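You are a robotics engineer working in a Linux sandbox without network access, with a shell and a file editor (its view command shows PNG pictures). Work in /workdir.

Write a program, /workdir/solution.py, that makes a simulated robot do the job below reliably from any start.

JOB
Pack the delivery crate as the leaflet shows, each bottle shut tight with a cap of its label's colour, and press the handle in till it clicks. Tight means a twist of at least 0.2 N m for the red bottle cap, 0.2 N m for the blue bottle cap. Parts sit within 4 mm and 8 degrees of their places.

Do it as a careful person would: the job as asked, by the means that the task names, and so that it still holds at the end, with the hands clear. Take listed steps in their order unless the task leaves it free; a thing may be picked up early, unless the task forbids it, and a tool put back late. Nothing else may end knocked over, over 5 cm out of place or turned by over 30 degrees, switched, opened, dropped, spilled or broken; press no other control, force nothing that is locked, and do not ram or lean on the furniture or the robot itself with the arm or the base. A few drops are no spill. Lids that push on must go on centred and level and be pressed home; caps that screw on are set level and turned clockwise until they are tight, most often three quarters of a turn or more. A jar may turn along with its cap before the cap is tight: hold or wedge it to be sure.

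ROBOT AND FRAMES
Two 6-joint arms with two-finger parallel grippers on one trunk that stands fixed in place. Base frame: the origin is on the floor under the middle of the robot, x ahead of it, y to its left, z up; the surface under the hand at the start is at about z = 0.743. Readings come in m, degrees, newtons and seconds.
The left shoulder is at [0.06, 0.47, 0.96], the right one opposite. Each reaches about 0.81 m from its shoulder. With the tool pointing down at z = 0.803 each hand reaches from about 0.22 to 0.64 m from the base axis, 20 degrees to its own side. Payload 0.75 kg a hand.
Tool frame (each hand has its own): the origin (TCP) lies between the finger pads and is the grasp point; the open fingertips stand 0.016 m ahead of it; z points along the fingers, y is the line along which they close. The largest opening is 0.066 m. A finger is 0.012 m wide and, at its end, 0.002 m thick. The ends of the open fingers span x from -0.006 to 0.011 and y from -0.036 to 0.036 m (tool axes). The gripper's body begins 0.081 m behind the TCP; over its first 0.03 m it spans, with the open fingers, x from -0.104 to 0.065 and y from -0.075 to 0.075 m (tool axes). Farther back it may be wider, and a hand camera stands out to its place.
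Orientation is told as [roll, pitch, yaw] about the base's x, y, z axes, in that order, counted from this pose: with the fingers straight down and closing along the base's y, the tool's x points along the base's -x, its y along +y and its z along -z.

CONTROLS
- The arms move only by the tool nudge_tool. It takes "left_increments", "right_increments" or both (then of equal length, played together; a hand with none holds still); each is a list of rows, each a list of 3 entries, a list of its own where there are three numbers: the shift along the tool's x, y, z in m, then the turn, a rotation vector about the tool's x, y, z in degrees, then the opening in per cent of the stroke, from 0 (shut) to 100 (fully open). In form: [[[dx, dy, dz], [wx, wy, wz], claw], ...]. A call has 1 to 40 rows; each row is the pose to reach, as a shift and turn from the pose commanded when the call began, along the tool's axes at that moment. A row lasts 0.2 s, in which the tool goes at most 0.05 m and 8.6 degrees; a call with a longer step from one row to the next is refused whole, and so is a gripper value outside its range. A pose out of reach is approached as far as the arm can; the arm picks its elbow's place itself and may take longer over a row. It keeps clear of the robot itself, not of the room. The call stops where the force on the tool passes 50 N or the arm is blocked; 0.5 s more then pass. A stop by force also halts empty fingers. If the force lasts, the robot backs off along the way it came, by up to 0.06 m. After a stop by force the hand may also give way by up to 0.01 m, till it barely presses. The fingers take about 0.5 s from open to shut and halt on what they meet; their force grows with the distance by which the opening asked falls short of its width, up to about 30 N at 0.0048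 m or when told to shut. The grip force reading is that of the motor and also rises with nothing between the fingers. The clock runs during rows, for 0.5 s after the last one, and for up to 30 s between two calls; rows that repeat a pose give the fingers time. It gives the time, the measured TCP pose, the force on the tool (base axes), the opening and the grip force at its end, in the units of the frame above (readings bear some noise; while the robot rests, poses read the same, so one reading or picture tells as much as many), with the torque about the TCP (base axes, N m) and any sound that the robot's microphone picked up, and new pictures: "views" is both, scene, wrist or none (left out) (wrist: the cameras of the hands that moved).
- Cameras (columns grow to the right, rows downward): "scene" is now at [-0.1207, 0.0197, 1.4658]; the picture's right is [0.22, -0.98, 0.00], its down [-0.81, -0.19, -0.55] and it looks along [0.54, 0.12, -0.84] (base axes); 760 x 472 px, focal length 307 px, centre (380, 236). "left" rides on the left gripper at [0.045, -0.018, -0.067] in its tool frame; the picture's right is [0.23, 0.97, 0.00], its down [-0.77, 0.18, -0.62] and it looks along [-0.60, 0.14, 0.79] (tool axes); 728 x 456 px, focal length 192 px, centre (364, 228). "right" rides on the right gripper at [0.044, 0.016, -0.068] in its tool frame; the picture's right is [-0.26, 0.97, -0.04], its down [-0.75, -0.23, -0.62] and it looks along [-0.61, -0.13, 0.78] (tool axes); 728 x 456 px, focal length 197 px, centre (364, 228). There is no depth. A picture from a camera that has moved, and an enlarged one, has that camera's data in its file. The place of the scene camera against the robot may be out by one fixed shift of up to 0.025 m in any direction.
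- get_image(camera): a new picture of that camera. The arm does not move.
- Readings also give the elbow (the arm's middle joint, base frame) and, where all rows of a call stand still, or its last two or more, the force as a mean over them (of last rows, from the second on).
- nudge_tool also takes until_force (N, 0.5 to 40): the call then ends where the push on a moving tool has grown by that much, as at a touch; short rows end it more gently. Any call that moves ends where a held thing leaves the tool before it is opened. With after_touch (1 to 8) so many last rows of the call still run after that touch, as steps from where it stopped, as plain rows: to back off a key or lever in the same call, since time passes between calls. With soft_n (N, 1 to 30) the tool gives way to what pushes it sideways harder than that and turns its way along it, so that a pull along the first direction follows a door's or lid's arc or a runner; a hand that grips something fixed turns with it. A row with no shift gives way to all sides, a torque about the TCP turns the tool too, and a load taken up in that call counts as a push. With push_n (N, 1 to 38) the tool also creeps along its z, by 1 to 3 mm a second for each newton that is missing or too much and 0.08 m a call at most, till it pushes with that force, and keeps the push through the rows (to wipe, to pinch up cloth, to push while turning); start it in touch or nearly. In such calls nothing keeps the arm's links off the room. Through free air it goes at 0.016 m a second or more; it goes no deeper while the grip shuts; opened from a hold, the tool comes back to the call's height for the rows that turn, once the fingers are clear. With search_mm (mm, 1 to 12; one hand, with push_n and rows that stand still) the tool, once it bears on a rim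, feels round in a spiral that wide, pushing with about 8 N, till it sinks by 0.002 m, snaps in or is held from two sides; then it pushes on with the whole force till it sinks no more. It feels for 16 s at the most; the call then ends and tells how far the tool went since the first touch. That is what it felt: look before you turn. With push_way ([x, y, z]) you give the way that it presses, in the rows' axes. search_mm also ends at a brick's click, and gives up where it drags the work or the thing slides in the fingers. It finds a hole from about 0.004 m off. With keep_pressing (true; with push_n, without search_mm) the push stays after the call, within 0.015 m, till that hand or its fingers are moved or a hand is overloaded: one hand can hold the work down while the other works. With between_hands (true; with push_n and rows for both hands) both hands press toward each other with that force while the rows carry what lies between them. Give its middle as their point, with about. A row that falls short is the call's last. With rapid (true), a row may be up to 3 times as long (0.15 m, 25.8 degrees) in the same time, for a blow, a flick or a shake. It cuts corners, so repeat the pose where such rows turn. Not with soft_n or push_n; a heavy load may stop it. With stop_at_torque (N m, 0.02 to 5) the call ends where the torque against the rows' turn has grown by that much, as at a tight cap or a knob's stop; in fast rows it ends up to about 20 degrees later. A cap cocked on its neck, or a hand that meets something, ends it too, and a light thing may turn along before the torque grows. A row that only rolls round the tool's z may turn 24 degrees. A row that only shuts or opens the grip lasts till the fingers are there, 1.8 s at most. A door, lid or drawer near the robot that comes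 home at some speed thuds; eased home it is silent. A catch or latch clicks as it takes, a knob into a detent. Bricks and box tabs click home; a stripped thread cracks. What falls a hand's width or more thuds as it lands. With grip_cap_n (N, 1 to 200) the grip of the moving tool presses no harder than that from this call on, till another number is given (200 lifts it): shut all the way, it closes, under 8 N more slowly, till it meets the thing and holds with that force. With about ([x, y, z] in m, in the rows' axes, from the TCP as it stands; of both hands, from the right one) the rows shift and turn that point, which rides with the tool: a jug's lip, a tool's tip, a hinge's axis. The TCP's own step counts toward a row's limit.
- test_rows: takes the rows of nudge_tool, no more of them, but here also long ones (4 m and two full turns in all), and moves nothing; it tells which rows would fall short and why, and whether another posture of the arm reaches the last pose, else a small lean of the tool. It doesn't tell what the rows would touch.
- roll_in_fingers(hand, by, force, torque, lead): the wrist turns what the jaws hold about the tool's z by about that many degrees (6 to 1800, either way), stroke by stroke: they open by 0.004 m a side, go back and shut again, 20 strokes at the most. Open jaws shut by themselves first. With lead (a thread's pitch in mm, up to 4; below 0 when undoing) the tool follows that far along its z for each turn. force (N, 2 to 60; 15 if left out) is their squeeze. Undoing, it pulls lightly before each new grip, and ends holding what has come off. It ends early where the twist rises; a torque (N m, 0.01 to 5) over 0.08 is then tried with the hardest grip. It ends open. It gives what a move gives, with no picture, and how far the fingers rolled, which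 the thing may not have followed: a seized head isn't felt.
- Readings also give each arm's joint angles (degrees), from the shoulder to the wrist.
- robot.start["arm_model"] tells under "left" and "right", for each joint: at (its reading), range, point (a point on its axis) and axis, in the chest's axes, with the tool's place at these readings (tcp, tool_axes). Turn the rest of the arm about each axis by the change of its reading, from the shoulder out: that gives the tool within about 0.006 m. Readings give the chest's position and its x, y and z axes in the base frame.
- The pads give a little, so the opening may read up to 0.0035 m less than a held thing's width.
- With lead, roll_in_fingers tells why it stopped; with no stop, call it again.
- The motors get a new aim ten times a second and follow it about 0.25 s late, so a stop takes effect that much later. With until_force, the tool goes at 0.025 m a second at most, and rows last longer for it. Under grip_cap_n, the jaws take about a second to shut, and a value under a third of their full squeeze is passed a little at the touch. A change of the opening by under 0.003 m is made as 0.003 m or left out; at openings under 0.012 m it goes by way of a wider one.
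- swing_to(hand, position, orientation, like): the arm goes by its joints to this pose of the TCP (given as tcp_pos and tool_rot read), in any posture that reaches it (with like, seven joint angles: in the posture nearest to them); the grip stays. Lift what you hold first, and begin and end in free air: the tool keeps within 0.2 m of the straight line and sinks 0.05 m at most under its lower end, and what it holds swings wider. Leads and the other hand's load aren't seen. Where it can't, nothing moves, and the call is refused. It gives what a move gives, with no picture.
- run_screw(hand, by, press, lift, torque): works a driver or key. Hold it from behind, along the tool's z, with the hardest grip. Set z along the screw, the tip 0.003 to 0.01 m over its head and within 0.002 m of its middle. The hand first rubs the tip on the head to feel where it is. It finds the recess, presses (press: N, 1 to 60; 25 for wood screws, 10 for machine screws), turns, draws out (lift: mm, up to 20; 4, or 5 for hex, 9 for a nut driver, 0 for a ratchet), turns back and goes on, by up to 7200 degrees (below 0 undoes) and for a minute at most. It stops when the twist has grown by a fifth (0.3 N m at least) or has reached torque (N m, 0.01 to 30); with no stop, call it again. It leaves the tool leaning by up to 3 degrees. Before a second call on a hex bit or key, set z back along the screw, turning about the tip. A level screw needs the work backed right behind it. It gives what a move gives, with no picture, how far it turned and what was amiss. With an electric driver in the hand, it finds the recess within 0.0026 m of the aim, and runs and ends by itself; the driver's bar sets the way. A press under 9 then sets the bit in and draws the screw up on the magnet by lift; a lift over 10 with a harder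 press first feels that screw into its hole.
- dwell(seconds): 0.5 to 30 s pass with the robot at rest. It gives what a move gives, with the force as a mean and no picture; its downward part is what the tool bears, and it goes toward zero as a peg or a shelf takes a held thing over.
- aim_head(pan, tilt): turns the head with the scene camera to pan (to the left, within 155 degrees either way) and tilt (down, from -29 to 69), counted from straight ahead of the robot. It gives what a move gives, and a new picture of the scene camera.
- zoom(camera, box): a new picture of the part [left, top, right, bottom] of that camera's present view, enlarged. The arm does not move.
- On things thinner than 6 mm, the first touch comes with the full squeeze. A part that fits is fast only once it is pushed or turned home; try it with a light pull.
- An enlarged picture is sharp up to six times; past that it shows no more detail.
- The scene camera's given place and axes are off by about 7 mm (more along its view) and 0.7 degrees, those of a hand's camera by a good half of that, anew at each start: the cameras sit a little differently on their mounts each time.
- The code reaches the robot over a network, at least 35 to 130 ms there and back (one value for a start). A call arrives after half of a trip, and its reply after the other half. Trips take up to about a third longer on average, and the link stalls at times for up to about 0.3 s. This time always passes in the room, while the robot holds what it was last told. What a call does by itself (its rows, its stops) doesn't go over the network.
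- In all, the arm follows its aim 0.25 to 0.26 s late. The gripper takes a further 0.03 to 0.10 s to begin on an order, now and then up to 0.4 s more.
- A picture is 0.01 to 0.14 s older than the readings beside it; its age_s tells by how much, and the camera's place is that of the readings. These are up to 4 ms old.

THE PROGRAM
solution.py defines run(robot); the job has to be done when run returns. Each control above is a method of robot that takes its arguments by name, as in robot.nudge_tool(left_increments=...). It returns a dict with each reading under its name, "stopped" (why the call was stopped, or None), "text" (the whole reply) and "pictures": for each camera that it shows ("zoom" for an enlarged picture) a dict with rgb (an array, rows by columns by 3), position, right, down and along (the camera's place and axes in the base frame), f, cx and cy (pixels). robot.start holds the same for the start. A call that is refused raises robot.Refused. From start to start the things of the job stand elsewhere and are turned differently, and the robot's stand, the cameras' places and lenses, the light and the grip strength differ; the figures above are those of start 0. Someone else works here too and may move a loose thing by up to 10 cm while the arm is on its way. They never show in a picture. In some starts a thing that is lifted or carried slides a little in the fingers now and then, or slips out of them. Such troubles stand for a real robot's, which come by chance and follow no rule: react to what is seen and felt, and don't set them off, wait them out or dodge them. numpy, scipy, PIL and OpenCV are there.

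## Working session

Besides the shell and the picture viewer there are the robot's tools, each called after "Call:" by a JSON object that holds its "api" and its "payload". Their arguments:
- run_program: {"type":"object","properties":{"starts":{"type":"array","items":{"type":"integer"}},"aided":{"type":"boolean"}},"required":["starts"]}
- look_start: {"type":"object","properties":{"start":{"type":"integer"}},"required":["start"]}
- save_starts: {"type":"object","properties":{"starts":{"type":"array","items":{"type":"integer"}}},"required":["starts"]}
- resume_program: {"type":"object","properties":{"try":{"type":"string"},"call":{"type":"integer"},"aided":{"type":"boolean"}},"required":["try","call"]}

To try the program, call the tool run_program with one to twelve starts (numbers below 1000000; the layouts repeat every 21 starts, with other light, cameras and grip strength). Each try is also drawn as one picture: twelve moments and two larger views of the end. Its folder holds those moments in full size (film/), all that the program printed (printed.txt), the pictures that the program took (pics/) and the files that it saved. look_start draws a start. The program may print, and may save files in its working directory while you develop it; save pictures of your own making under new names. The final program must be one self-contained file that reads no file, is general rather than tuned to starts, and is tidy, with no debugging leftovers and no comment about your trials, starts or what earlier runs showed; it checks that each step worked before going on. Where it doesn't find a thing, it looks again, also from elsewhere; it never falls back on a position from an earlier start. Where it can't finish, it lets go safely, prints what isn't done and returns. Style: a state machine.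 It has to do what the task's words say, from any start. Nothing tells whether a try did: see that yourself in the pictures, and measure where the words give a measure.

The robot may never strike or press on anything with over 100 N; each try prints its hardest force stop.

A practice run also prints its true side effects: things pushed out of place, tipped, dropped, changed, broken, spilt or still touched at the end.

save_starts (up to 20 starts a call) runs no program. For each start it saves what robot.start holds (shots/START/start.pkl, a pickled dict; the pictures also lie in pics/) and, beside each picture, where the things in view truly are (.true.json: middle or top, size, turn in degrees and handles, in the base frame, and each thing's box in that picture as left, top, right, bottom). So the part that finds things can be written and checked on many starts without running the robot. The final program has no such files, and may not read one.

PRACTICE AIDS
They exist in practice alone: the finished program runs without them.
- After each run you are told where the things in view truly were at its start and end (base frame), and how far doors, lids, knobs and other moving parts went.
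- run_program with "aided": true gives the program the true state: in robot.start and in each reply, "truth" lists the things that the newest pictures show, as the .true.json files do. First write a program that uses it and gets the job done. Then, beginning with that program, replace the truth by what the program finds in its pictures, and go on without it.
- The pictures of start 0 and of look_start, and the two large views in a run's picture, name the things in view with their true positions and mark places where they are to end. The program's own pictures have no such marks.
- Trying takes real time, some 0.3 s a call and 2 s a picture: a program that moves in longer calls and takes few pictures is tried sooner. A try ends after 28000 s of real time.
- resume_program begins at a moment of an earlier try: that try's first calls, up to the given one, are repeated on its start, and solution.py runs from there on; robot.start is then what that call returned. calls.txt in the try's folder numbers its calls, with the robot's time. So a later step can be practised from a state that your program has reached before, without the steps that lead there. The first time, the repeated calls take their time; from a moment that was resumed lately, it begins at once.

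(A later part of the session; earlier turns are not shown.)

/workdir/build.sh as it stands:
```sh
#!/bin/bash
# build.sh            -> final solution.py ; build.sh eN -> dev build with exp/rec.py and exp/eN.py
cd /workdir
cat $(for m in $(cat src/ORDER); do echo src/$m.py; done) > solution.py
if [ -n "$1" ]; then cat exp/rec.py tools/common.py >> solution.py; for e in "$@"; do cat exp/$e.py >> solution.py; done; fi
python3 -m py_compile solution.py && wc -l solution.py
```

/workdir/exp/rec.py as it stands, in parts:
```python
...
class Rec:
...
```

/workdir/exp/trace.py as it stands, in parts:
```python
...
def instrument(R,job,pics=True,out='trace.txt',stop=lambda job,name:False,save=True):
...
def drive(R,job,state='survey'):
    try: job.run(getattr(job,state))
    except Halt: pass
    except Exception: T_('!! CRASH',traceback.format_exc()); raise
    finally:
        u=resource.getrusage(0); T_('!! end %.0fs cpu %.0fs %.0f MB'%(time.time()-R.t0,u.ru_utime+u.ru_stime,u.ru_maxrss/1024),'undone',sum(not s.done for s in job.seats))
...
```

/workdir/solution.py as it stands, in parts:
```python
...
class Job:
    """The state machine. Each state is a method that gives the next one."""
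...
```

View /workdir/tmp/n3.jpg

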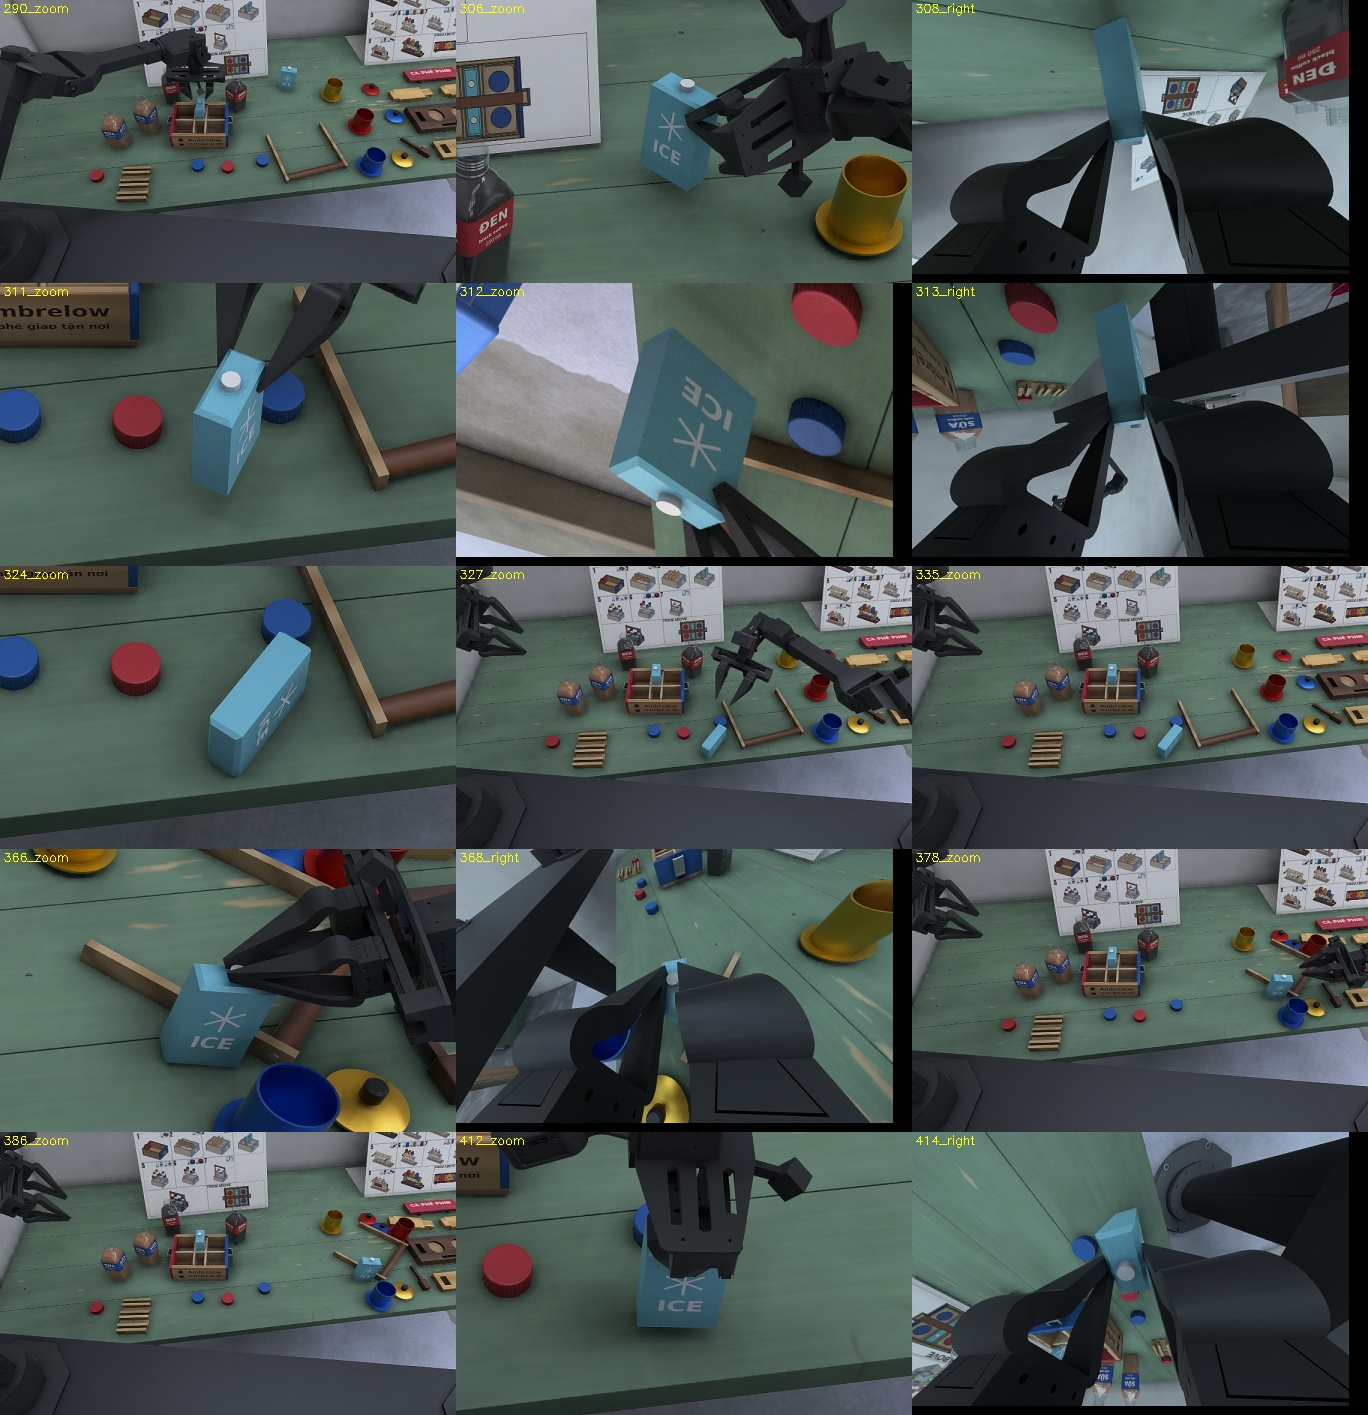

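```bash
cd /workdir && cat src/arms.py; cat exp/trace.py exp/e11.py exp/rec.py; cat tools/ev.sh tools/tr.sh
```

```text
# ---------------------------------------------------------------- the robot

STROKE = 0.066
PAD, TIP = np.array([[2.7, 0, 9], [2.7, 0, 16]]) * MM
JOINT_GIVE = np.array([0, 0.24, 0.272, 0.72, 0.72, 0]) * DEG
JOINT_FRICTION = np.array([0.23, 0.19, 0.27, 0.09, 0.14, 0.2]) * DEG
LOAD_FRICTION = np.array([0, 0.117, 0.112, 0, 0, 0]) * DEG
EASY_TORQUE, SHOULDER_TORQUE = 7.4, 8.2


class Setback(Exception):
    """A step did not go as planned."""


def line_between(A, B, stride, turn=5 * DEG):
    """Poses from A (left out) to B, no more than stride and turn apart."""
    step = step_to(A, B)
    count = math.ceil(max(norm(step[:3]) / stride, norm(step[3:]) / turn, 1))
    return [nudged(A, step * k / count) for k in range(1, count + 1)]


class Arm:
    """One arm: where its hand truly is, and moves that make up for the joints' give and friction."""

    def __init__(self, rig, side, start):
        self.rig, self.side = rig, side
        self.shoulder = np.add(start["chest position"], start["arm_model"][side]["point"][1])
        self.linkage, self.trim = Linkage(self.shoulder), np.eye(4)
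        self.load = self.commanded = None
        self.opening, self.press = STROKE, 0.0
        self.mount = self.told_mount = inverse(self.pose_in(start)) @ camera_pose(start["pictures"][side])
        inward = -np.sign(self.shoulder[1])
        self.home = joints_for(self.shoulder, pose(self.shoulder + (0.28, 0.08 * inward, 0.13), tool_axes(60 * DEG * inward, 42 * DEG)))
        self.read(start)

    def pose_in(self, reply):
        return tool_pose(reply[self.side + "_tcp_pos"], reply[self.side + "_tool_rot"])

    def read(self, reply):
        self.width, self.posture = reply[self.side + "_grip_width"], reply[self.side + "_joint angles"]
        self.force, self.moment = (np.array(reply[self.side + name]) for name in ("_ft_force", "_moment"))
        self.note_pose(self.pose_in(reply))

    def note_pose(self, reading):
        """New frames for the hand and its camera; earlier pictures keep the old ones."""
        self.q = joints_for(self.shoulder, reading)
        self.hand = Frame(self.tool(self.q))
        self.eye = Frame(self.mount, self.hand)
        if self.load:
            self.load.parent = self.hand

    @property
    def twist(self):
        """The torque against a clockwise turn about the upright, as the wrist's last joint feels it."""
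        along = forward(self.shoulder, self.q)[0][:3, 2]
        return self.moment @ along / along[2]

    @property
    def at_home(self):
        return np.abs(self.q - self.home).max() < 3 * DEG

    def tool(self, q):
        return self.linkage.tool(q) @ self.trim

    def joints(self, T):
        return self.linkage.joints(T @ inverse(self.trim))

    def gripper(self, hand, width):
        return ([Body(FINGERS[s], pose(Y * s * width / 2), hand) for s in (-1, 1)]
                + [Body(PALM, np.eye(4), hand), Body(LENS_HOUSING, self.mount, hand)])

    def limbs(self, q):
        _, axes, points = forward(self.linkage.base, q + self.linkage.errors[:6])
        ways = unit(points[2:4] - points[1:3])
        return [Body(LIMB, pose(joint, np.c_[np.cross(axes[1], way), axes[1], way])) for joint, way in zip(points[1:3], ways)]

    def parts(self):
        return self.gripper(self.hand, self.width) + self.limbs(self.q)

    def torques(self, q, press=0.0):
        """What the joints bear at q, while the hand presses down with so many newtons."""
        T, axes, points = forward(self.shoulder, q)
        carried = (self.load.shape.mass * self.load.scale ** 3 if self.load else 0) - press / 9.81
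        masses = ((1, 0.50, 0.3 * points[1] + 0.7 * points[2]), (2, 0.46, 0.38 * points[2] + 0.62 * points[3]),
                  (5, 0.47, points[3] + 0.095 * T[:3, 2]), (5, carried, apply(T, PAD)))
        return sum(9.81 * mass * (np.cross(Z, place - points) * axes).sum(1) * (np.arange(6) <= last)
                   for last, mass, place in masses)

    def aim(self, q, ways=0, press=0.0):
        """The pose to command so that joints which move those ways come to rest at q."""
        torque = self.torques(q, press)
        friction = JOINT_FRICTION + LOAD_FRICTION * np.abs(torque)
        return forward(self.shoulder, q - JOINT_GIVE * torque + friction * ways)[0]

    def paced(self, path):
        """The path with more rows where the shoulder lifts near its limit, as it stalls there in haste."""
        for a, b in zip([self.q] + path, path):
            stride = max(0.5, 1.5 * (SHOULDER_TORQUE - self.torques(a)[1])) * DEG
            yield from np.linspace(a, b, 1 + max(1, math.ceil((a[1] - b[1]) / stride)))[1:]

    def relax(self):
        """Command the pose where the arm is, so that it presses on nothing and its command is known."""
        aim = self.aim(self.q)
        self.rig.call("swing_to", hand=self.side, position=aim[:3, 3].tolist(), orientation=tool_angles(aim).tolist(),
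                      like=list(self.posture))
        self.commanded, self.press = aim, 0.0

    def send(self, aims, **options):
        """Command these poses, a row each. Gives the last reply."""
        if self.commanded is None:
            self.relax()
        aims = [T for A, B in zip([self.commanded] + aims, aims) for T in line_between(A, B, 0.048, 8.3 * DEG)]
        for part in np.array_split(np.array(aims), math.ceil(len(aims) / 28)):
            steps = [step_to(np.eye(4), inverse(self.commanded) @ T) for T in part]
            claw = float(np.clip(100 * self.opening / STROKE, 0, 100))
            rows = [[step[:3].round(6).tolist(), (step[3:] / DEG).round(4).tolist(), claw] for step in steps]
            reply = self.rig.call("nudge_tool", **{self.side + "_increments": rows}, **options)
            self.commanded = None if reply["stopped"] else part[-1]
            if reply["stopped"]:
                raise Setback(f"the {self.side} arm was stopped: {reply['stopped']}")
        return reply

    def follow(self, path, press=0.0, **options):
        """Go through these joint angles, a row each, while the downward push changes to press."""
        aims, ways, turning, path = [], np.zeros(6), self.q, list(self.paced(path))
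        for k, q in enumerate(path, 1):
            moved = (np.abs(q - turning) > 0.06 * DEG) | ((q - turning) * ways > 0)
            ways, turning = np.where(moved, np.sign(q - turning), ways), np.where(moved, q, turning)
            aims.append(self.aim(q, ways, self.press + (press - self.press) * k / len(path)))
        self.press = press
        return self.send(aims, **options)

    def glide(self, *poses, speed=0.1, **options):
        """Move the hand along straight lines through these poses."""
        line = [T for A, B in zip((self.hand.T,) + poses, poses) for T in line_between(A, B, 0.2 * speed)]
        return self.follow([self.joints(T) for T in line], **options)

    def hover_at(self, T, speed):
        """Glide to a pose in free air. Where the hand comes to rest well beside it, later moves make up for that."""
        self.glide(T, speed=speed)
        miss = (self.hand.T - T)[:3, 3] * (1, 1, 0)
        self.commanded = shifted(self.commanded, unit(miss) * np.clip(norm(miss) - 1.2 * MM, 0, 2 * MM))

    def sweep(self, start, end, stride=0.035):
        """Joint angles from start (left out) to end, about a stride of the hand apart."""
        steps = [jacobian(self.shoulder, start + (end - start) * t) @ (end - start) for t in (0, 0.5, 1)]
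        count = math.ceil(max(max(norm(step[:3]), 0.33 * norm(step[3:])) for step in steps) / stride + 1e-6)
        return [start + (end - start) * k / count for k in range(1, count + 1)]

    def swing(self, start, end, stride=0.035):
        """Like sweep, but the wrist rises plumb and the hand turns about the upright; None where the joints cannot."""
        A, B = self.tool(start), self.tool(end)
        wrists = [apply(T, -HAND * Z) - self.shoulder for T in (A, B)]
        first, last = (np.array([math.hypot(x, y), math.atan2(y, x), z]) for x, y, z in wrists)
        _, _, z, w = Rotation.from_matrix(B[:3, :3] @ A[:3, :3].T).as_quat()
        rough = (end - start) @ (1, 0, 0, 0, 0, -1)
        turn = rough + wrap(2 * math.atan2(z, w) - rough)
        tip = rotvec(rot(-Z * turn) @ B[:3, :3] @ A[:3, :3].T)
        poses = []
        for share in np.linspace(0, 1, len(self.sweep(start, end, stride)) + 1):
            radius, heading, height = first + (last - first) * share
            R = rot(Z * turn * share) @ rot(tip * share) @ A[:3, :3]
            poses.append(pose(self.shoulder + rot(Z * heading) @ (radius, 0, height) + R[:, 2] * HAND, R))
        path = self.joints(np.array(poses))
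        within = np.all((path > JOINT_LOW - 4 * DEG) & (path < JOINT_HIGH + 4 * DEG))
        return list(path[1:]) if within and np.abs(np.diff(path, axis=0)).max() < 12 * stride else None

    def set_jaws(self, opening):
        self.opening = opening
        if self.commanded is None:
            self.relax()
        self.send([self.commanded] * 2)
        return self.width

    def lean(self, force):
        self.press = force
        self.send([self.aim(self.q, 0, force)] * 2)


class Rig:
    """The robot: its two arms and three cameras."""

    def __init__(self, robot):
        self.robot = robot
        self.left, self.right = self.arms = [Arm(self, side, robot.start) for side in ("left", "right")]
        self.platform = Body(PLATFORM, np.eye(4))
        self.lenses = dict(robot.start["pictures"])
        self.head = Frame(camera_pose(self.lenses["scene"]))
        self.gains = dict.fromkeys(self.lenses, np.ones(3))
        self.settled, self.clicked = True, False

    def call(self, control, **arguments):
        try:
            reply = getattr(self.robot, control)(**arguments)
        except self.robot.Refused as refusal:
            raise Setback(f"{control} was refused: {refusal}") from refusal
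        self.settled = control not in ("nudge_tool", "swing_to", "aim_head")
        self.clicked |= any(sound in str(reply.get("heard")) for sound in ("snap", "click"))
        if "left_tcp_pos" in reply:
            for arm in self.arms:
                arm.read(reply)
        return reply

    def other(self, arm):
        return self.right if arm is self.left else self.left

    def parts(self):
        return self.left.parts() + self.right.parts() + [self.platform]

    def aim_head(self, pan, tilt):
        self.lenses["scene"] = self.call("aim_head", pan=pan, tilt=tilt)["pictures"]["scene"]
        self.head = Frame(camera_pose(self.lenses["scene"]))

    def eye(self, arm):
        return arm.eye if arm else self.head

    def shoot(self, arm=None, box=None):
        """A new picture from an arm's camera, else the scene camera's; of a part of its view, if a box is given."""
        camera = arm.side if arm else "scene"
        if not self.settled:
            self.call("dwell", seconds=0.5)
        if box is None:
            data = self.call("get_image", camera=camera)["pictures"][camera]
        else:
            data = self.call("zoom", camera=camera, box=[int(v) for v in box])["pictures"]["zoom"]
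        if arm:
            arm.note_pose(camera_pose(data) @ inverse(arm.told_mount))
        return Picture(data, self.eye(arm), self.gains[camera], self.parts())

    def balance(self, arm, table):
        camera = arm.side if arm else "scene"
        self.gains[camera] = self.gains[camera] * self.shoot(arm).colour_cast(table)

    def box_around(self, points, arm=None, most=6.0):
        """The part of a camera's view that holds these points."""
        lens = self.lenses[arm.side if arm else "scene"]
        size, local = np.array(lens["rgb"].shape[1::-1]), apply(inverse(self.eye(arm).pose), points)
        pixels = np.clip(size / 2 + lens["f"] * local[:, :2] / np.maximum(local[:, 2:], 1e-3), 0, size)
        half = size / 2 * np.clip((np.ptp(pixels, axis=0) / size).max(), 1 / most, 1)
        middle = np.clip((pixels.min(0) + pixels.max(0)) / 2, half, size - half)
        return np.r_[middle - half, middle + half]

# ---- dev tracing: writes trace.txt, overlays and state pickles
import re, resource, traceback
def T_(*a): print(re.sub(r'-?\b0\.0\b','0',re.sub(r'\[ ','[',re.sub(r'(?<=\S) +',' ',' '.join(map(str,(_R.n,*a)))))),file=_TR,flush=True)
def short(b): return ''.join(x[0] for x in b.shape.name.upper().split())
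STATES='survey plan search approach grasp bring set_down enter sink release tighten press recover inspect report'.split()
_KEEP={}
def _wrap(cls,name,make):
    o=_KEEP.setdefault((cls,name),cls.__dict__[name]); f=make(o)
    if not isinstance(f,property): f.__name__=name
    setattr(cls,name,f)
class Halt(BaseException): pass
def instrument(R,job,pics=True,out='trace.txt',stop=lambda job,name:False,save=True):
    global _R,_TR; _R=R; _TR=open(out,'w') if out else sys.stdout
    np.set_printoptions(precision=1,floatmode='fixed'); last=[]
    def off(): return rel(job.carry.thing,job.carry.goal.pose) if job.carry else np.ones(6)*999
    def err(w,t):
        B=true_bodies(R.last.get('truth') or [],w.crate.scale); c=[b for b in B if b.shape is CRATE]; m=[b for b in B if b.shape is t.shape and norm(b.middle-t.middle)<.03]
        if not(c and m): return ''
        b=min(m,key=lambda b:norm(b.middle-t.middle)); d=((t.middle-w.crate.middle)-(np.array(b.centre)-c[0].middle))/MM
        return 'ERR %s'%d.round().astype(int) if abs(d).max()>2.2+2*(t.shape in (HANDLE,ICE_PACK)) else 'ok'
    def look(o):
        def f(*a): last[:]=o(*a); return list(last)
        return f
    def sight(o):
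        def f(w,arm,t,sp,*hosts):
            before={b:b.T for b in (t,*hosts)}; r=o(w,arm,t,sp,*hosts); tr=step_to(np.eye(4),arm.trim)[:3]/MM
            T_(' fit %.2f'%r,err(w,t),*['%s%s'%(short(b),d if b is t else d[[0,1,5]]) for b in before if abs(d:=step_to(np.eye(4),inverse(before[b])@b.T)/UN).max()>.9],*['trim',tr]*int(abs(tr).max()>2),('off %s'%off()) if job.carry and job.carry.thing is t and norm(off()[:3])<100 else '')
            if pics: cv2.imwrite('a%d.jpg'%R.n,np.hstack([overlay(p,w.things,w.things)[:456] for p in last]),[cv2.IMWRITE_JPEG_QUALITY,92])
            last.clear(); return r
        return f
    def follow(o):
        def f(a,path,*b,**k):
            r=o(a,path,*b,**k); e=step_to(a.tool(path[-1]),a.hand.T)/UN; near=a.load and norm(off()[:3])<100
            if abs(e).max()>3.5 or near or abs(a.force).max()>12: T_(' move',*(['off',off()] if near else ['err',e]),'F',a.force.round().astype(int),'w %.1f'%(a.width/MM))
            return r
        return f
    def set_jaws(o):
        def f(a,w):
            r=o(a,w)
            if not w: T_(' shut %.1f'%(a.width/MM))
            return r
        return f
    def twist(o):
        def f(a): v=o.fget(a); print('%.0f'%(v*100),end=' ',file=_TR); return v
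        return property(f)
    def call(o):
        def f(s,c,**k):
            r=o(s,c,**k)
            if r.get('heard') or r.get('stopped'): T_(' !!',r.get('heard') or '',r.get('stopped') or '')
            return r
        return f
    def stock(o):
        def f(w,*a):
            b={t:t.middle for t in w.things}; o(w,*a)
            for t in b:
                if t not in w.things: T_(' !! gone',short(t),(b[t]/MM).round())
                elif norm(t.middle-b[t])>3*MM: T_(' !! shifted',short(t),(t.middle-b[t])/MM)
            for t in w.things:
                if t not in b: T_(' !! found',short(t),(t.middle/MM).round(),'lean %.0f'%(lean_of(t.pose)/DEG),err(w,t))
        return f
    def state(o):
        def f(j):
            name=o.__name__; c=j.carry
            if save: save_state((j,name),'s%d.pkl'%R.n) if not os.path.exists('s%d.pkl'%R.n) else 0
            if stop(j,name): raise Halt
            T_(name.upper(),*([c.grip.arm.side,short(c.thing),'cost %.1f open %.0f'%(c.cost,c.grip.opening/MM),'tilt %.0f %.0f'%(180-lean_of(c.thing.pose@c.grip.T)/DEG,180-lean_of(c.goal.pose@c.grip.T)/DEG),j.seat.at if j.depth else 'air' if c.onward else 'table'] if name=='approach' else []))
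            try: return o(j)
            except Setback as e: T_(' !! SETBACK',e); raise
            except Exception as e: T_(' !! ERROR',e); print(traceback.format_exc(),file=_TR); raise
        return f
    def stroke(o):
        def f(p,cap): r=o(p,cap); T_(' stroke',r[0].side,'tilt %.0f'%(180-lean_of(r[1])/DEG),r[2]); return r
        return f
    for cls,name,make in [(Workplace,'look',look),(Workplace,'sight',sight),(Workplace,'take_stock',stock),(Workplace,'search',stock),(Arm,'follow',follow),(Arm,'set_jaws',set_jaws),(Arm,'twist',twist),(Rig,'call',call),(Planner,'stroke',stroke)]+[(Job,n,state) for n in STATES]: _wrap(cls,name,make)
def drive(R,job,state='survey'):
    try: job.run(getattr(job,state))
    except Halt: pass
    except Exception: T_('!! CRASH',traceback.format_exc()); raise
    finally:
        u=resource.getrusage(0); T_('!! end %.0fs cpu %.0fs %.0f MB'%(time.time()-R.t0,u.ru_utime+u.ru_stime,u.ru_maxrss/1024),'undone',sum(not s.done for s in job.seats))
def resume(robot,run,n,**k):
    R=Rec(robot); R.n=n; job,name=load_state(f'/workdir/runs/{run}/s{n}.pkl',R); instrument(R,job,**k); return R,job,name
def tr(R,name,near=None):
    c=[x for x in R.last.get('truth') or [] if name in x['name']]
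    if near is not None and c: c=[min(c,key=lambda x:norm(np.subtract(x['centre'],near)))]
    return [(x['centre'],x['yaw'],x['tilt']) for x in c]
def run(robot):
    R=Rec(robot); job=Job(R); instrument(R,job,pics=False); drive(R,job)

# ---- dev harness: records calls, saves/restores state
import pickle, time, sys, types, io, os
np.set_printoptions(suppress=True,linewidth=200,precision=2)
def _slim(r):
    r=dict(r)
    if r.get('pictures'): r['pictures']={k:{**v,'rgb':cv2.imencode('.png',v['rgb'],[cv2.IMWRITE_PNG_COMPRESSION,1])[1]} for k,v in r['pictures'].items()}
    return r
class Rec:
    def __init__(s,robot):
        s.r=robot; s.start=robot.start; s.Refused=robot.Refused; s.n=0; s.f=open('log.pkl','wb'); s.truth=robot.start.get('truth'); s.last=robot.start; s.t0=time.time()
        pickle.dump(('start',{},_slim(robot.start)),s.f)
    def __getattr__(s,n):
        def f(**k):
            try: r=getattr(s.r,n)(**k)
            except s.Refused as e:
                pickle.dump((n,k,{'refused':str(e)}),s.f); s.f.flush(); s.n+=1; raise
            s.n+=1
            if r.get('truth'): s.truth=r['truth']
            if 'time' in r: s.last=r
            pickle.dump((n,k,_slim(r)),s.f); s.f.flush(); return r
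        return f
def _named():
    d={}
    for k,v in list(globals().items()):
        if isinstance(v,type) and v.__module__==Frame.__module__ or isinstance(v,Shape) and k.isupper(): d[k]=v
        elif isinstance(v,dict) and k.isupper(): d.update({f'{k}[{a}]':b for a,b in v.items() if isinstance(b,Shape)})
    return d
def save_state(obj,name):
    ids={id(v):k for k,v in _named().items()}
    class P(pickle.Pickler):
        def persistent_id(s,o): return 'ROBOT' if type(o).__name__ in('Rec','Replay') else ids.get(id(o))
    with open(name,'wb') as f: P(f).dump(obj)
def load_state(name,robot=None):
    d=_named(); d['ROBOT']=robot
    class U(pickle.Unpickler):
        def persistent_load(s,k): return d[k]
    o=U(open(name,'rb')).load()
    if isinstance(o,tuple) and hasattr(o[0],'place'): o[0].place.__dict__.setdefault('last_seen',{}); o[0].place.__dict__.setdefault('random',np.random.default_rng(0))
    if isinstance(o,tuple) and hasattr(o[0],'rig'): [a.__dict__.setdefault('press',0.0) for a in o[0].rig.arms]
    if isinstance(o,tuple) and hasattr(o[0],'rig'): o[0].__dict__.setdefault('skid',np.zeros(3))
    return o
def extra(r): return [l for l in r['text'].split('\n') if l and not l.startswith(('left','right','chest','head','time'))]
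UN=np.r_[[MM]*3,[DEG]*3]
def shots(name,w,pics,bodies=None):
    sheet([overlay(p,bodies or w.things,w.things) for p in pics],len(pics),name+'.png')
def rel(b,T): return step_to(np.eye(4),inverse(T)@b.pose)/UN
#!/bin/bash
# ev.sh run-prefix : important events
for d in $(ls -dv /workdir/runs/$1*); do echo "== ${d##*/}: $(grep '!!' $d/trace.txt | grep -v 'SETBACK the .* arm was stopped' | sed -E 's/^([-0-9]+ )*([0-9]+) !!/\2/; s/stopped in row ([0-9]+) \((.).* hand\): the (held thing left|arm was blocked).*/\3 r\1/; s/\.0//g; s/SETBACK the/SB/; s/ is not in sight/ unseen/' | tr '\n' '|' | tr -s ' ')"; done
#!/bin/bash
# tr.sh run from to : trace lines
awk -v a=$2 -v b=$3 '{n=0; for(i=1;i<=NF&&$i~/^-?[0-9]+$/;i++)n=$i; if(n>=a&&n<=b)print}' /workdir/runs/$1/trace.txt | cut -c1-170
```

```bash
cd /workdir && cat > exp/e22.py <<'EOF'
def run(robot):
    R=Rec(robot); job=Job(R); instrument(R,job,pics=False,stop=lambda j,name:all(s.done for s in j.steps[2]) or R.n>480); drive(R,job)
EOF
./build.sh trace e22
```

```text
2470 solution.py
```

Call:
{"api": "run_program", "payload": {"starts": [4218,4212,4208,4202,4209,4210], "aided": true}}

```text
start 4218: the program ran to its end; ended at 417 s after 337 calls; force stops 0; side effects: none; picture: runs/049_start4218/film.png
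truly, at the start (base frame, m): long divider middle [0.336, 0.318, 0.762], turned 97.0 degrees; short divider middle [0.298, 0.313, 0.762], turned 97.0 degrees; ice pack middle [0.718, -0.101, 0.778], turned -10.0 degrees; short divider middle [0.26, 0.309, 0.762], turned 97.0 degrees; ice pack middle [0.661, -0.052, 0.778], turned -99.0 degrees; black coffee bottle middle [0.628, 0.279, 0.798], turned -72.0 degrees; black coffee bottle middle [0.612, 0.067, 0.798], turned 47.0 degrees; milk coffee bottle middle [0.433, 0.398, 0.798], turned 85.0 degrees; milk coffee bottle middle [0.497, 0.325, 0.798], turned -107.0 degrees; red bottle cap middle [0.37, 0.071, 0.741], turned -13.0 degrees; red bottle cap middle [0.312, 0.423, 0.741], turned -99.0 degrees; blue bottle cap middle [0.368, 0.155, 0.741], turned -59.0 degrees; blue bottle cap middle [0.399, -0.024, 0.741], turned 168.0 degrees; carrying handle middle [0.444, -0.146, 0.742], turned -70.0 degrees; slotted stand middle [0.298, 0.313, 0.742], turned -83.0 degrees; delivery crate middle [0.498, 0.165, 0.764], turned -85.0 degrees
truly, at the end (base frame, m): long divider middle [0.498, 0.164, 0.766], turned 95.0 degrees; short divider middle [0.499, 0.148, 0.766], turned 5.0 degrees; ice pack middle [0.467, 0.163, 0.788], turned 95.0 degrees; short divider middle [0.497, 0.181, 0.766], turned -175.0 degrees; ice pack middle [0.527, 0.168, 0.788], turned 95.0 degrees; black coffee bottle middle [0.628, 0.279, 0.798], turned -72.0 degrees; black coffee bottle middle [0.612, 0.067, 0.798], turned 47.0 degrees; milk coffee bottle middle [0.433, 0.398, 0.798], turned 85.0 degrees; milk coffee bottle middle [0.497, 0.325, 0.798], turned -107.0 degrees; red bottle cap middle [0.37, 0.071, 0.741], turned -13.0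 degrees; red bottle cap middle [0.312, 0.423, 0.741], turned -99.0 degrees; blue bottle cap middle [0.368, 0.155, 0.741], turned -59.0 degrees; blue bottle cap middle [0.399, -0.024, 0.741], turned 168.0 degrees; carrying handle middle [0.444, -0.146, 0.742], turned -70.0 degrees; delivery crate middle [0.498, 0.164, 0.764], turned -85.0 degrees; slotted stand middle [0.296, 0.314, 0.742], turned -83.0 degrees

start 4212: the program ran to its end; ended at 556 s after 429 calls; force stops 0; side effects: crate blue0 cap on the floor; picture: runs/049_start4212/film.png
truly, at the start (base frame, m): long divider middle [0.374, 0.38, 0.776], turned 111.0 degrees; short divider middle [0.356, 0.368, 0.776], turned 114.0 degrees; ice pack middle [0.632, 0.024, 0.791], turned 63.0 degrees; short divider middle [0.323, 0.353, 0.776], turned 114.0 degrees; ice pack middle [0.475, 0.329, 0.791], turned -61.0 degrees; black coffee bottle middle [0.703, 0.23, 0.811], turned -156.0 degrees; black coffee bottle middle [0.367, 0.205, 0.811], turned 56.0 degrees; milk coffee bottle middle [0.544, 0.431, 0.811], turned -170.0 degrees; milk coffee bottle middle [0.659, -0.115, 0.811], turned -73.0 degrees; red bottle cap middle [0.447, -0.029, 0.755], turned 130.0 degrees; red bottle cap middle [0.404, 0.053, 0.755], turned -4.0 degrees; blue bottle cap middle [0.684, 0.096, 0.755], turned -81.0 degrees; blue bottle cap middle [0.367, 0.002, 0.755], turned -71.0 degrees; carrying handle middle [0.468, -0.17, 0.756], turned -83.0 degrees; slotted stand middle [0.356, 0.368, 0.756], turned -66.0 degrees; delivery crate middle [0.53, 0.194, 0.778], turned -116.0 degrees
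truly, at the end (base frame, m): long divider middle [0.486, 0.192, 0.779], turned 64.0 degrees; short divider middle [0.479, 0.178, 0.779], turned 154.0 degrees; ice pack middle [0.461, 0.205, 0.801], turned -116.0 degrees; short divider middle [0.494, 0.206, 0.779], turned 154.0 degrees; ice pack middle [0.513, 0.179, 0.801], turned -116.0 degrees; black coffee bottle middle [0.703, 0.23, 0.811], turned -156.0 degrees; black coffee bottle middle [0.367, 0.205, 0.811], turned 56.0 degrees; milk coffee bottle middle [0.544, 0.431, 0.811], turned -170.0 degrees; milk coffee bottle middle [0.659, -0.115, 0.811], turned -73.0 degrees; red bottle cap middle [0.447, -0.029, 0.755], turned 130.0 degrees; red bottle cap middle [0.404, 0.053, 0.755], turned -4.0 degrees; blue bottle cap middle [0.367, 0.002, 0.755], turned -71.0 degrees; carrying handle middle [0.468, -0.17, 0.756], turned -83.0 degrees; delivery crate middle [0.486, 0.192, 0.778], turned -116.0 degrees; slotted stand middle [0.354, 0.367, 0.756], turned -66.0 degrees; blue drip filter middle [0.449, -0.32, 0.775], turned -83.0 degrees

start 4208: the program ran to its end; ended at 370 s after 303 calls; force stops 0; side effects: none; picture: runs/049_start4208/film.png
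truly, at the start (base frame, m): long divider middle [0.474, 0.322, 0.766], turned -110.0 degrees; short divider middle [0.435, 0.336, 0.766], turned 70.0 degrees; ice pack middle [0.686, 0.198, 0.784], turned -112.0 degrees; short divider middle [0.396, 0.35, 0.766], turned -110.0 degrees; ice pack middle [0.651, 0.297, 0.784], turned 4.0 degrees; black coffee bottle middle [0.655, -0.054, 0.806], turned 112.0 degrees; black coffee bottle middle [0.546, -0.164, 0.806], turned -92.0 degrees; milk coffee bottle middle [0.632, 0.035, 0.806], turned -133.0 degrees; milk coffee bottle middle [0.325, -0.023, 0.806], turned -104.0 degrees; red bottle cap middle [0.63, 0.152, 0.743], turned 143.0 degrees; red bottle cap middle [0.368, 0.163, 0.743], turned -96.0 degrees; blue bottle cap middle [0.283, -0.087, 0.743], turned -35.0 degrees; blue bottle cap middle [0.373, 0.074, 0.743], turned -50.0 degrees; carrying handle middle [0.391, -0.19, 0.744], turned -103.0 degrees; slotted stand middle [0.435, 0.336, 0.744], turned -110.0 degrees; delivery crate middle [0.496, 0.079, 0.768], turned -97.0 degrees
truly, at the end (base frame, m): long divider middle [0.495, 0.08, 0.77], turned -97.0 degrees; short divider middle [0.493, 0.062, 0.77], turned 173.0 degrees; ice pack middle [0.529, 0.076, 0.794], turned -97.0 degrees; short divider middle [0.498, 0.098, 0.77], turned -7.0 degrees; ice pack middle [0.464, 0.083, 0.794], turned 83.0 degrees; black coffee bottle middle [0.655, -0.054, 0.806], turned 112.0 degrees; black coffee bottle middle [0.546, -0.164, 0.806], turned -92.0 degrees; milk coffee bottle middle [0.632, 0.035, 0.806], turned -133.0 degrees; milk coffee bottle middle [0.325, -0.023, 0.806], turned -104.0 degrees; red bottle cap middle [0.32, 0.254, 0.743],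 turned -5.0 degrees; red bottle cap middle [0.368, 0.163, 0.743], turned -96.0 degrees; blue bottle cap middle [0.283, -0.087, 0.743], turned -35.0 degrees; blue bottle cap middle [0.373, 0.074, 0.743], turned -50.0 degrees; carrying handle middle [0.391, -0.19, 0.744], turned -103.0 degrees; delivery crate middle [0.495, 0.08, 0.768], turned -97.0 degrees; slotted stand middle [0.432, 0.337, 0.744], turned -111.0 degrees

start 4202: the program ran to its end; ended at 332 s after 273 calls; force stops 0; side effects: the hand isn't clear of crate ice1; picture: runs/049_start4202/film.png
truly, at the start (base frame, m): long divider middle [0.355, 0.268, 0.769], turned 87.0 degrees; short divider middle [0.317, 0.271, 0.769], turned 87.0 degrees; ice pack middle [0.544, 0.387, 0.785], turned -99.0 degrees; short divider middle [0.279, 0.273, 0.769], turned 87.0 degrees; ice pack middle [0.642, 0.066, 0.785], turned -136.0 degrees; black coffee bottle middle [0.633, -0.105, 0.805], turned 142.0 degrees; black coffee bottle middle [0.595, -0.194, 0.805], turned 6.0 degrees; milk coffee bottle middle [0.441, 0.278, 0.805], turned 54.0 degrees; milk coffee bottle middle [0.604, 0.181, 0.805], turned -160.0 degrees; red bottle cap middle [0.615, 0.26, 0.748], turned 143.0 degrees; red bottle cap middle [0.302, 0.143, 0.748], turned 77.0 degrees; blue bottle cap middle [0.308, -0.097, 0.748], turned 83.0 degrees; blue bottle cap middle [0.585, 0.319, 0.748], turned 152.0 degrees; carrying handle middle [0.43, -0.118, 0.749], turned -80.0 degrees; delivery crate middle [0.491, 0.123, 0.771], turned -78.0 degrees; blue drip filter middle [0.381, -0.298, 0.769], turned -116.0 degrees
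truly, at the end (base frame, m): long divider middle [0.491, 0.123, 0.773], turned -78.0 degrees; short divider middle [0.488, 0.139, 0.773], turned 12.0 degrees; ice pack middle [0.52, 0.129, 0.795], turned -78.0 degrees; short divider middle [0.494, 0.107, 0.773], turned 12.0 degrees; ice pack middle [0.464, 0.116, 0.795], turned -78.0 degrees; black coffee bottle middle [0.633, -0.105, 0.805], turned 142.0 degrees; black coffee bottle middle [0.595, -0.194, 0.805], turned 6.0 degrees; milk coffee bottle middle [0.441, 0.278, 0.805], turned 54.0 degrees; milk coffee bottle middle [0.604, 0.181, 0.805], turned -160.0 degrees; red bottle cap middle [0.302, 0.143, 0.748], turned 77.0 degrees; blue bottle cap middle [0.308, -0.097, 0.748], turned 83.0 degrees; blue bottle cap middle [0.585, 0.319, 0.748], turned 152.0 degrees; carrying handle middle [0.43, -0.118, 0.749], turned -80.0 degrees; delivery crate middle [0.491, 0.123, 0.771], turned -78.0 degrees; slotted stand middle [0.315, 0.271, 0.749], turned -93.0 degrees; gold filter lid middle [0.397, -0.412, 0.754], turned -89.0 degrees

start 4209: the program ran to its end; ended at 376 s after 314 calls; force stops 0; side effects: the hand isn't clear of crate ice1; picture: runs/049_start4209/film.png
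truly, at the start (base frame, m): long divider middle [0.508, 0.28, 0.779], turned 110.0 degrees; short divider middle [0.486, 0.264, 0.779], turned 110.0 degrees; ice pack middle [0.616, -0.28, 0.796], turned 140.0 degrees; short divider middle [0.43, 0.252, 0.779], turned 110.0 degrees; ice pack middle [0.677, 0.131, 0.796], turned 12.0 degrees; black coffee bottle middle [0.633, 0.331, 0.818], turned -135.0 degrees; black coffee bottle middle [0.544, -0.205, 0.818], turned 70.0 degrees; milk coffee bottle middle [0.638, -0.018, 0.818], turned 159.0 degrees; milk coffee bottle middle [0.508, -0.352, 0.818], turned -94.0 degrees; red bottle cap middle [0.598, -0.133, 0.755], turned -120.0 degrees; red bottle cap middle [0.338, 0.014, 0.755], turned -139.0 degrees; blue bottle cap middle [0.326, -0.109, 0.755], turned 119.0 degrees; blue bottle cap middle [0.341, 0.094, 0.755], turned -101.0 degrees; carrying handle middle [0.377, -0.265, 0.757], turned -95.0 degrees; slotted stand middle [0.469, 0.266, 0.757], turned -70.0 degrees; delivery crate middle [0.494, 0.051, 0.781], turned -113.0 degrees
truly, at the end (base frame, m): long divider middle [0.494, 0.051, 0.783], turned 68.0 degrees; short divider middle [0.487, 0.035, 0.783], turned 158.0 degrees; ice pack middle [0.523, 0.039, 0.806], turned -112.0 degrees; short divider middle [0.501, 0.067, 0.783], turned 158.0 degrees; ice pack middle [0.465, 0.063, 0.806], turned 68.0 degrees; black coffee bottle middle [0.633, 0.331, 0.818], turned -135.0 degrees; black coffee bottle middle [0.544, -0.205, 0.818], turned 70.0 degrees; milk coffee bottle middle [0.638, -0.018, 0.818], turned 159.0 degrees; milk coffee bottle middle [0.508, -0.352, 0.818], turned -94.0 degrees; red bottle cap middle [0.598, -0.133, 0.755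], turned -120.0 degrees; red bottle cap middle [0.338, 0.014, 0.755], turned -139.0 degrees; blue bottle cap middle [0.326, -0.109, 0.755], turned 119.0 degrees; blue bottle cap middle [0.341, 0.094, 0.755], turned -101.0 degrees; carrying handle middle [0.377, -0.265, 0.757], turned -95.0 degrees; delivery crate middle [0.494, 0.051, 0.781], turned -113.0 degrees; slotted stand middle [0.468, 0.266, 0.757], turned -70.0 degrees

start 4210: the program ran to its end; ended at 462 s after 368 calls; force stops 0; side effects: none; picture: runs/049_start4210/film.png
truly, at the start (base frame, m): long divider middle [0.411, 0.226, 0.764], turned 107.0 degrees; short divider middle [0.371, 0.214, 0.764], turned 107.0 degrees; ice pack middle [0.539, -0.299, 0.782], turned 54.0 degrees; short divider middle [0.331, 0.202, 0.764], turned 107.0 degrees; ice pack middle [0.66, -0.049, 0.782], turned -20.0 degrees; black coffee bottle middle [0.679, 0.199, 0.804], turned 3.0 degrees; black coffee bottle middle [0.655, -0.159, 0.804], turned -79.0 degrees; milk coffee bottle middle [0.656, -0.295, 0.804], turned 8.0 degrees; milk coffee bottle middle [0.527, 0.284, 0.804], turned -117.0 degrees; red bottle cap middle [0.517, 0.175, 0.74], turned -153.0 degrees; red bottle cap middle [0.324, 0.03, 0.74], turned -179.0 degrees; blue bottle cap middle [0.369, -0.098, 0.74], turned -91.0 degrees; blue bottle cap middle [0.51, -0.133, 0.74], turned 111.0 degrees; carrying handle middle [0.392, -0.264, 0.742], turned -85.0 degrees; delivery crate middle [0.527, 0.017, 0.766], turned -117.0 degrees; slotted stand middle [0.371, 0.214, 0.742], turned -73.0 degrees
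truly, at the end (base frame, m): long divider middle [0.531, 0.02, 0.768], turned -118.0 degrees; short divider middle [0.523, 0.003, 0.768], turned 152.0 degrees; ice pack middle [0.56, 0.006, 0.792], turned 62.0 degrees; short divider middle [0.54, 0.036, 0.768], turned 152.0 degrees; ice pack middle [0.503, 0.034, 0.792], turned 62.0 degrees; black coffee bottle middle [0.679, 0.199, 0.804], turned 3.0 degrees; black coffee bottle middle [0.373, 0.1, 0.804], turned -17.0 degrees; milk coffee bottle middle [0.656, -0.295, 0.804], turned 8.0 degrees; milk coffee bottle middle [0.527, 0.284, 0.804], turned -117.0 degrees; red bottle cap middle [0.517, 0.175, 0.74], turned -153.0 degrees; red bottle cap middle [0.324, 0.03, 0.74], turned -179.0 degrees; blue bottle cap middle [0.369, -0.098, 0.74], turned -91.0 degrees; blue bottle cap middle [0.51, -0.133, 0.74], turned 111.0 degrees; carrying handle middle [0.392, -0.264, 0.742], turned -85.0 degrees; delivery crate middle [0.531, 0.02, 0.766], turned -118.0 degrees; slotted stand middle [0.371, 0.214, 0.742], turned -73.0 degrees
```

```bash
cd /workdir && rm -rf runs/049*/pics; tools/ev.sh 049; tools/tr.sh 049_start4218 255 337 | head -70; cat tools/t54.py tools/dev.py; ls runs/*/log.pkl | wc -l; ls -d runs/04[2-9]* runs/03[04]* | tr '\n' ' '
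```

```text
== 049_start4202: 273 end 481s cpu 119s 305 MB undone 9|
== 049_start4208: 303 end 522s cpu 126s 312 MB undone 9|
== 049_start4209: 314 end 513s cpu 116s 319 MB undone 9|
== 049_start4210: 368 end 589s cpu 130s 304 MB undone 9|
== 049_start4212: 108 thud, thud |117 gone BC [285 18 756]|429 end 682s cpu 180s 379 MB undone 9|
== 049_start4218: 337 end 536s cpu 116s 322 MB undone 9|
260 fit 0.91 ok off [0.2 -0.9 -0.1 0 0 -0.2]
260 PLAN
263 APPROACH right IP cost 11.0 open 60 tilt 60 60 table
271 fit 0.94 
271 GRASP
273 shut 24.8
274 move err [-0.9 -0.7 -5.7 -0.4 0.5 -0.1] F [7 1 -4] w 24.4
278 fit 0.55 IP[8.5 -8.5 1.8 1.0 -1.4 -16.5] 
278 BRING
279 move off [0 -1.6 11.8 0.4 0 0.3] F [-3 -4 0] w 24.0
279 SET_DOWN
283 fit 0.85 ok IP[-3.0 -0.5 -0.9 0.8 1.6 -14.9] off [-3.2 -2.2 11.3 1.1 1.6 -14.6]
284 move off [-0.2 -1.5 1.5 0.2 0.6 -3.7] F [-6 -5 1] w 24.0
285 move off [-0.9 -0.5 0.4 0.4 0.5 -4.0] F [-5 -4 3] w 24.0
285 RELEASE
288 move err [-3.4 -5.3 -9.8 -1.0 0.7 -3.6] F [-1 -1 -1] w 35.6
292 fit 0.93 ok IP[1.5 -0.8 0 0 0 -3.9] off [0.9 -1.7 0 0 0 -7.9]
292 PLAN
295 APPROACH left IP cost 0.4 open 48 tilt 0 0 (0, -30.8, 10)
296 move err [-26.0 0.5 4.2 -0.3 -0.2 -3.3] F [1 -1 -1] w 35.6
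303 fit 0.92 ok 
303 GRASP
305 shut 23.2
310 fit 0.94 ok IP[-0.1 -0.1 1.2 -0.4 0.1 0.1] 
310 BRING
311 move off [0.2 -1.7 66.7 -0.1 -0.4 0.1] F [0 0 0] w 23.2
311 ENTER
315 fit 0.95 ok IP[-0.9 0.1 -0.4 0.2 1.0 0.1] off [-0.7 -2.1 66.3 0.1 0.5 -0.1]
316 move off [0.3 -1.1 61.9 -0.1 -0.2 0.1] F [-5 4 -2] w 23.2
317 move off [0.4 -0.5 55.0 -0.1 -0.2 0] F [0 0 0] w 23.2
318 move off [0.6 -0.8 40.4 -0.1 -0.2 0.1] F [0 0 0] w 23.2
322 fit 0.90 ok IP[0.7 0.2 -1.2 0.3 -1.0 0.1] off [1.3 -0.7 38.5 0.1 -1.3 0.3]
322 SINK
323 move off [-0.2 -0.9 24.7 -0.2 0.1 -0.1] F [1 0 1] w 23.2
324 move off [0.2 -0.8 12.1 -0.2 -0.1 -0.1] F [0 0 1] w 23.2
325 move off [0.4 -0.8 0.3 -0.2 -0.2 0.1] F [0 0 2] w 23.2
326 move off [-0.2 -0.6 0.1 0 0.2 0.1] F [0 2 12] w 23.2
330 fit 0.92 ok IP[0.2 -1.7 0.3 -1.0 -0.2 0.2] off [0.1 -2.0 0 -1.1 0 0.4]
330 RELEASE
337 fit 0.88 ok IP[1.2 -1.5 -0.2 0 0 -0.1] off [1.2 -1.5 -0.2 0 0 -0.1]
337 !! end 536s cpu 116s 322 MB undone 9
# replay surveys of runs, compare to truth, save tmp/j<start>.pkl
exec(open('/workdir/tools/dev.py').read())
def read_log(run):
    f=open(f'/workdir/runs/{run}/log.pkl','rb'); return [pickle.load(f) for _ in range(60)]
_l=Workplace.learn
def learn(w,o,tiles,tours): global P; P=tiles+_l(w,o,tiles,tours)
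Workplace.learn=learn
for run in sys.argv[1:]:
    s=int(run.split('start')[1]); R=Replay(run); job=Job(R); t0=time.time(); job.survey(); w=job.place; save_state((job,'plan'),f'/workdir/tmp/j{s%21}.pkl'); T={}
    for _,_,r in R.L[:R.n]:
        for t in r.get('truth') or []: T[(t['name'],tuple(np.round(t['centre'],2)))]=t
    B=true_bodies(T.values(),SCALES[s%21]); pairs=[(b,min([t for t in B if t.shape is b.shape] or [b],key=lambda t:norm(t.middle-b.middle))) for b in w.things]
    off=np.median([b.middle-t.middle for b,t in pairs],0); c=np.mean([t.middle for b,t in pairs],0); a=np.median([np.cross(t.middle-c,b.middle-t.middle-off)[2]/norm(t.middle-c)**2 for b,t in pairs])
    D=np.array([b.middle-t.middle-np.cross(Z*a,t.middle-c) for b,t in pairs]); D-=np.median(D,0); out='%d v%d'%(s,len(P)-4)
    for (b,t),d in zip(pairs,D):
        e=norm(d)/MM; su=support(b,sharpest(P,b.middle),w.things)[0]; dy=wrap(yaw_of(b.pose)-yaw_of(t.pose),2*math.pi/(b.shape.symmetry or 999))/DEG
        if e>3 or su<.62 or abs(dy)>5: out+=' %s %.2f e%d y%d'%(short(b),su,e,dy)
    print(out,[x.name for x in w.missing()] or '','%.0fs'%(time.time()-t0),flush=True)
import sys,pickle,os,time,json
sys.path.insert(0,'/workdir/tools')
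for _m in open('/workdir/src/ORDER').read().split():
    exec(compile(open(f'/workdir/src/{_m}.py').read(),f'src/{_m}.py','exec'))
np.set_printoptions(suppress=True,linewidth=200,precision=2)
exec(open('/workdir/tools/common.py').read())
exec(open('/workdir/exp/rec.py').read())
def read_log(run):
    f=open(f'/workdir/runs/{run}/log.pkl','rb'); L=[]
    while True:
        try: L.append(pickle.load(f))
        except (EOFError,pickle.UnpicklingError): return L
def fat(r):
    r=dict(r)
    if r.get('pictures'): r['pictures']={k:{**v,'rgb':cv2.imdecode(v['rgb'],1)} for k,v in r['pictures'].items()}
    return r
class Diverged(BaseException): pass
class Replay:
    class Refused(Exception): pass
    def __init__(s,run,n=0): s.L=read_log(run); s.n=n; s.start=s.last=fat(s.L[0][2]); s.truth=s.start.get('truth'); s.t0=time.time()
    def __getattr__(s,n):
        def f(**k):
            s.n+=1
            if s.n>=len(s.L) or s.L[s.n][0]!=n: raise Diverged((s.n,n))
            r=fat(s.L[s.n][2])
            if 'refused' in r: raise s.Refused(r['refused'])
            if r.get('truth'): s.truth=r['truth']
            if 'time' in r: s.last=r
            return r
        return f
exec(open('/workdir/exp/trace.py').read())
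def replay(run,n,first=None):
    import glob
    first=min(int(os.path.basename(f)[1:-4]) for f in glob.glob(f'/workdir/runs/{run}/s[0-9]*.pkl')) if first is None else first
    R=Replay(run,n-first); job,name=load_state(f'/workdir/runs/{run}/s{n}.pkl',R); return R,job,getattr(job,name)
125
runs/030_start10 runs/030_start11 runs/030_start12 runs/030_start5 runs/030_start6 runs/030_start7 runs/030_start8 runs/030_start9 runs/034_start13 runs/034_start14 runs/034_start15 runs/034_start16 runs/034_start17 runs/034_start18 runs/034_start19 runs/034_start20 runs/042_start1011 runs/042_start1012 runs/042_start1016 runs/042_start1018 runs/042_start1020 runs/042_start2022 runs/042_start35007 runs/042_start999998 runs/043_start2101 runs/043_start2102 runs/043_start2105 runs/043_start2107 runs/043_start2108 runs/043_start2109 runs/043_start2111 runs/043_start2112 runs/044_start2109 runs/045_start2102 runs/046_start2102 runs/047_start3150 runs/047_start3153 runs/047_start3154 runs/047_start3156 runs/047_start3160 runs/047_start3163 runs/047_start3165 runs/047_start3169 runs/048_start4201 runs/048_start4208 runs/048_start4212 runs/048_start4214 runs/048_start4216 runs/048_start4217 runs/048_start4218 runs/048_start4220 runs/049_start4202 runs/049_start4208 runs/049_start4209 runs/049_start4210 runs/049_start4212 runs/049_start4218 
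```

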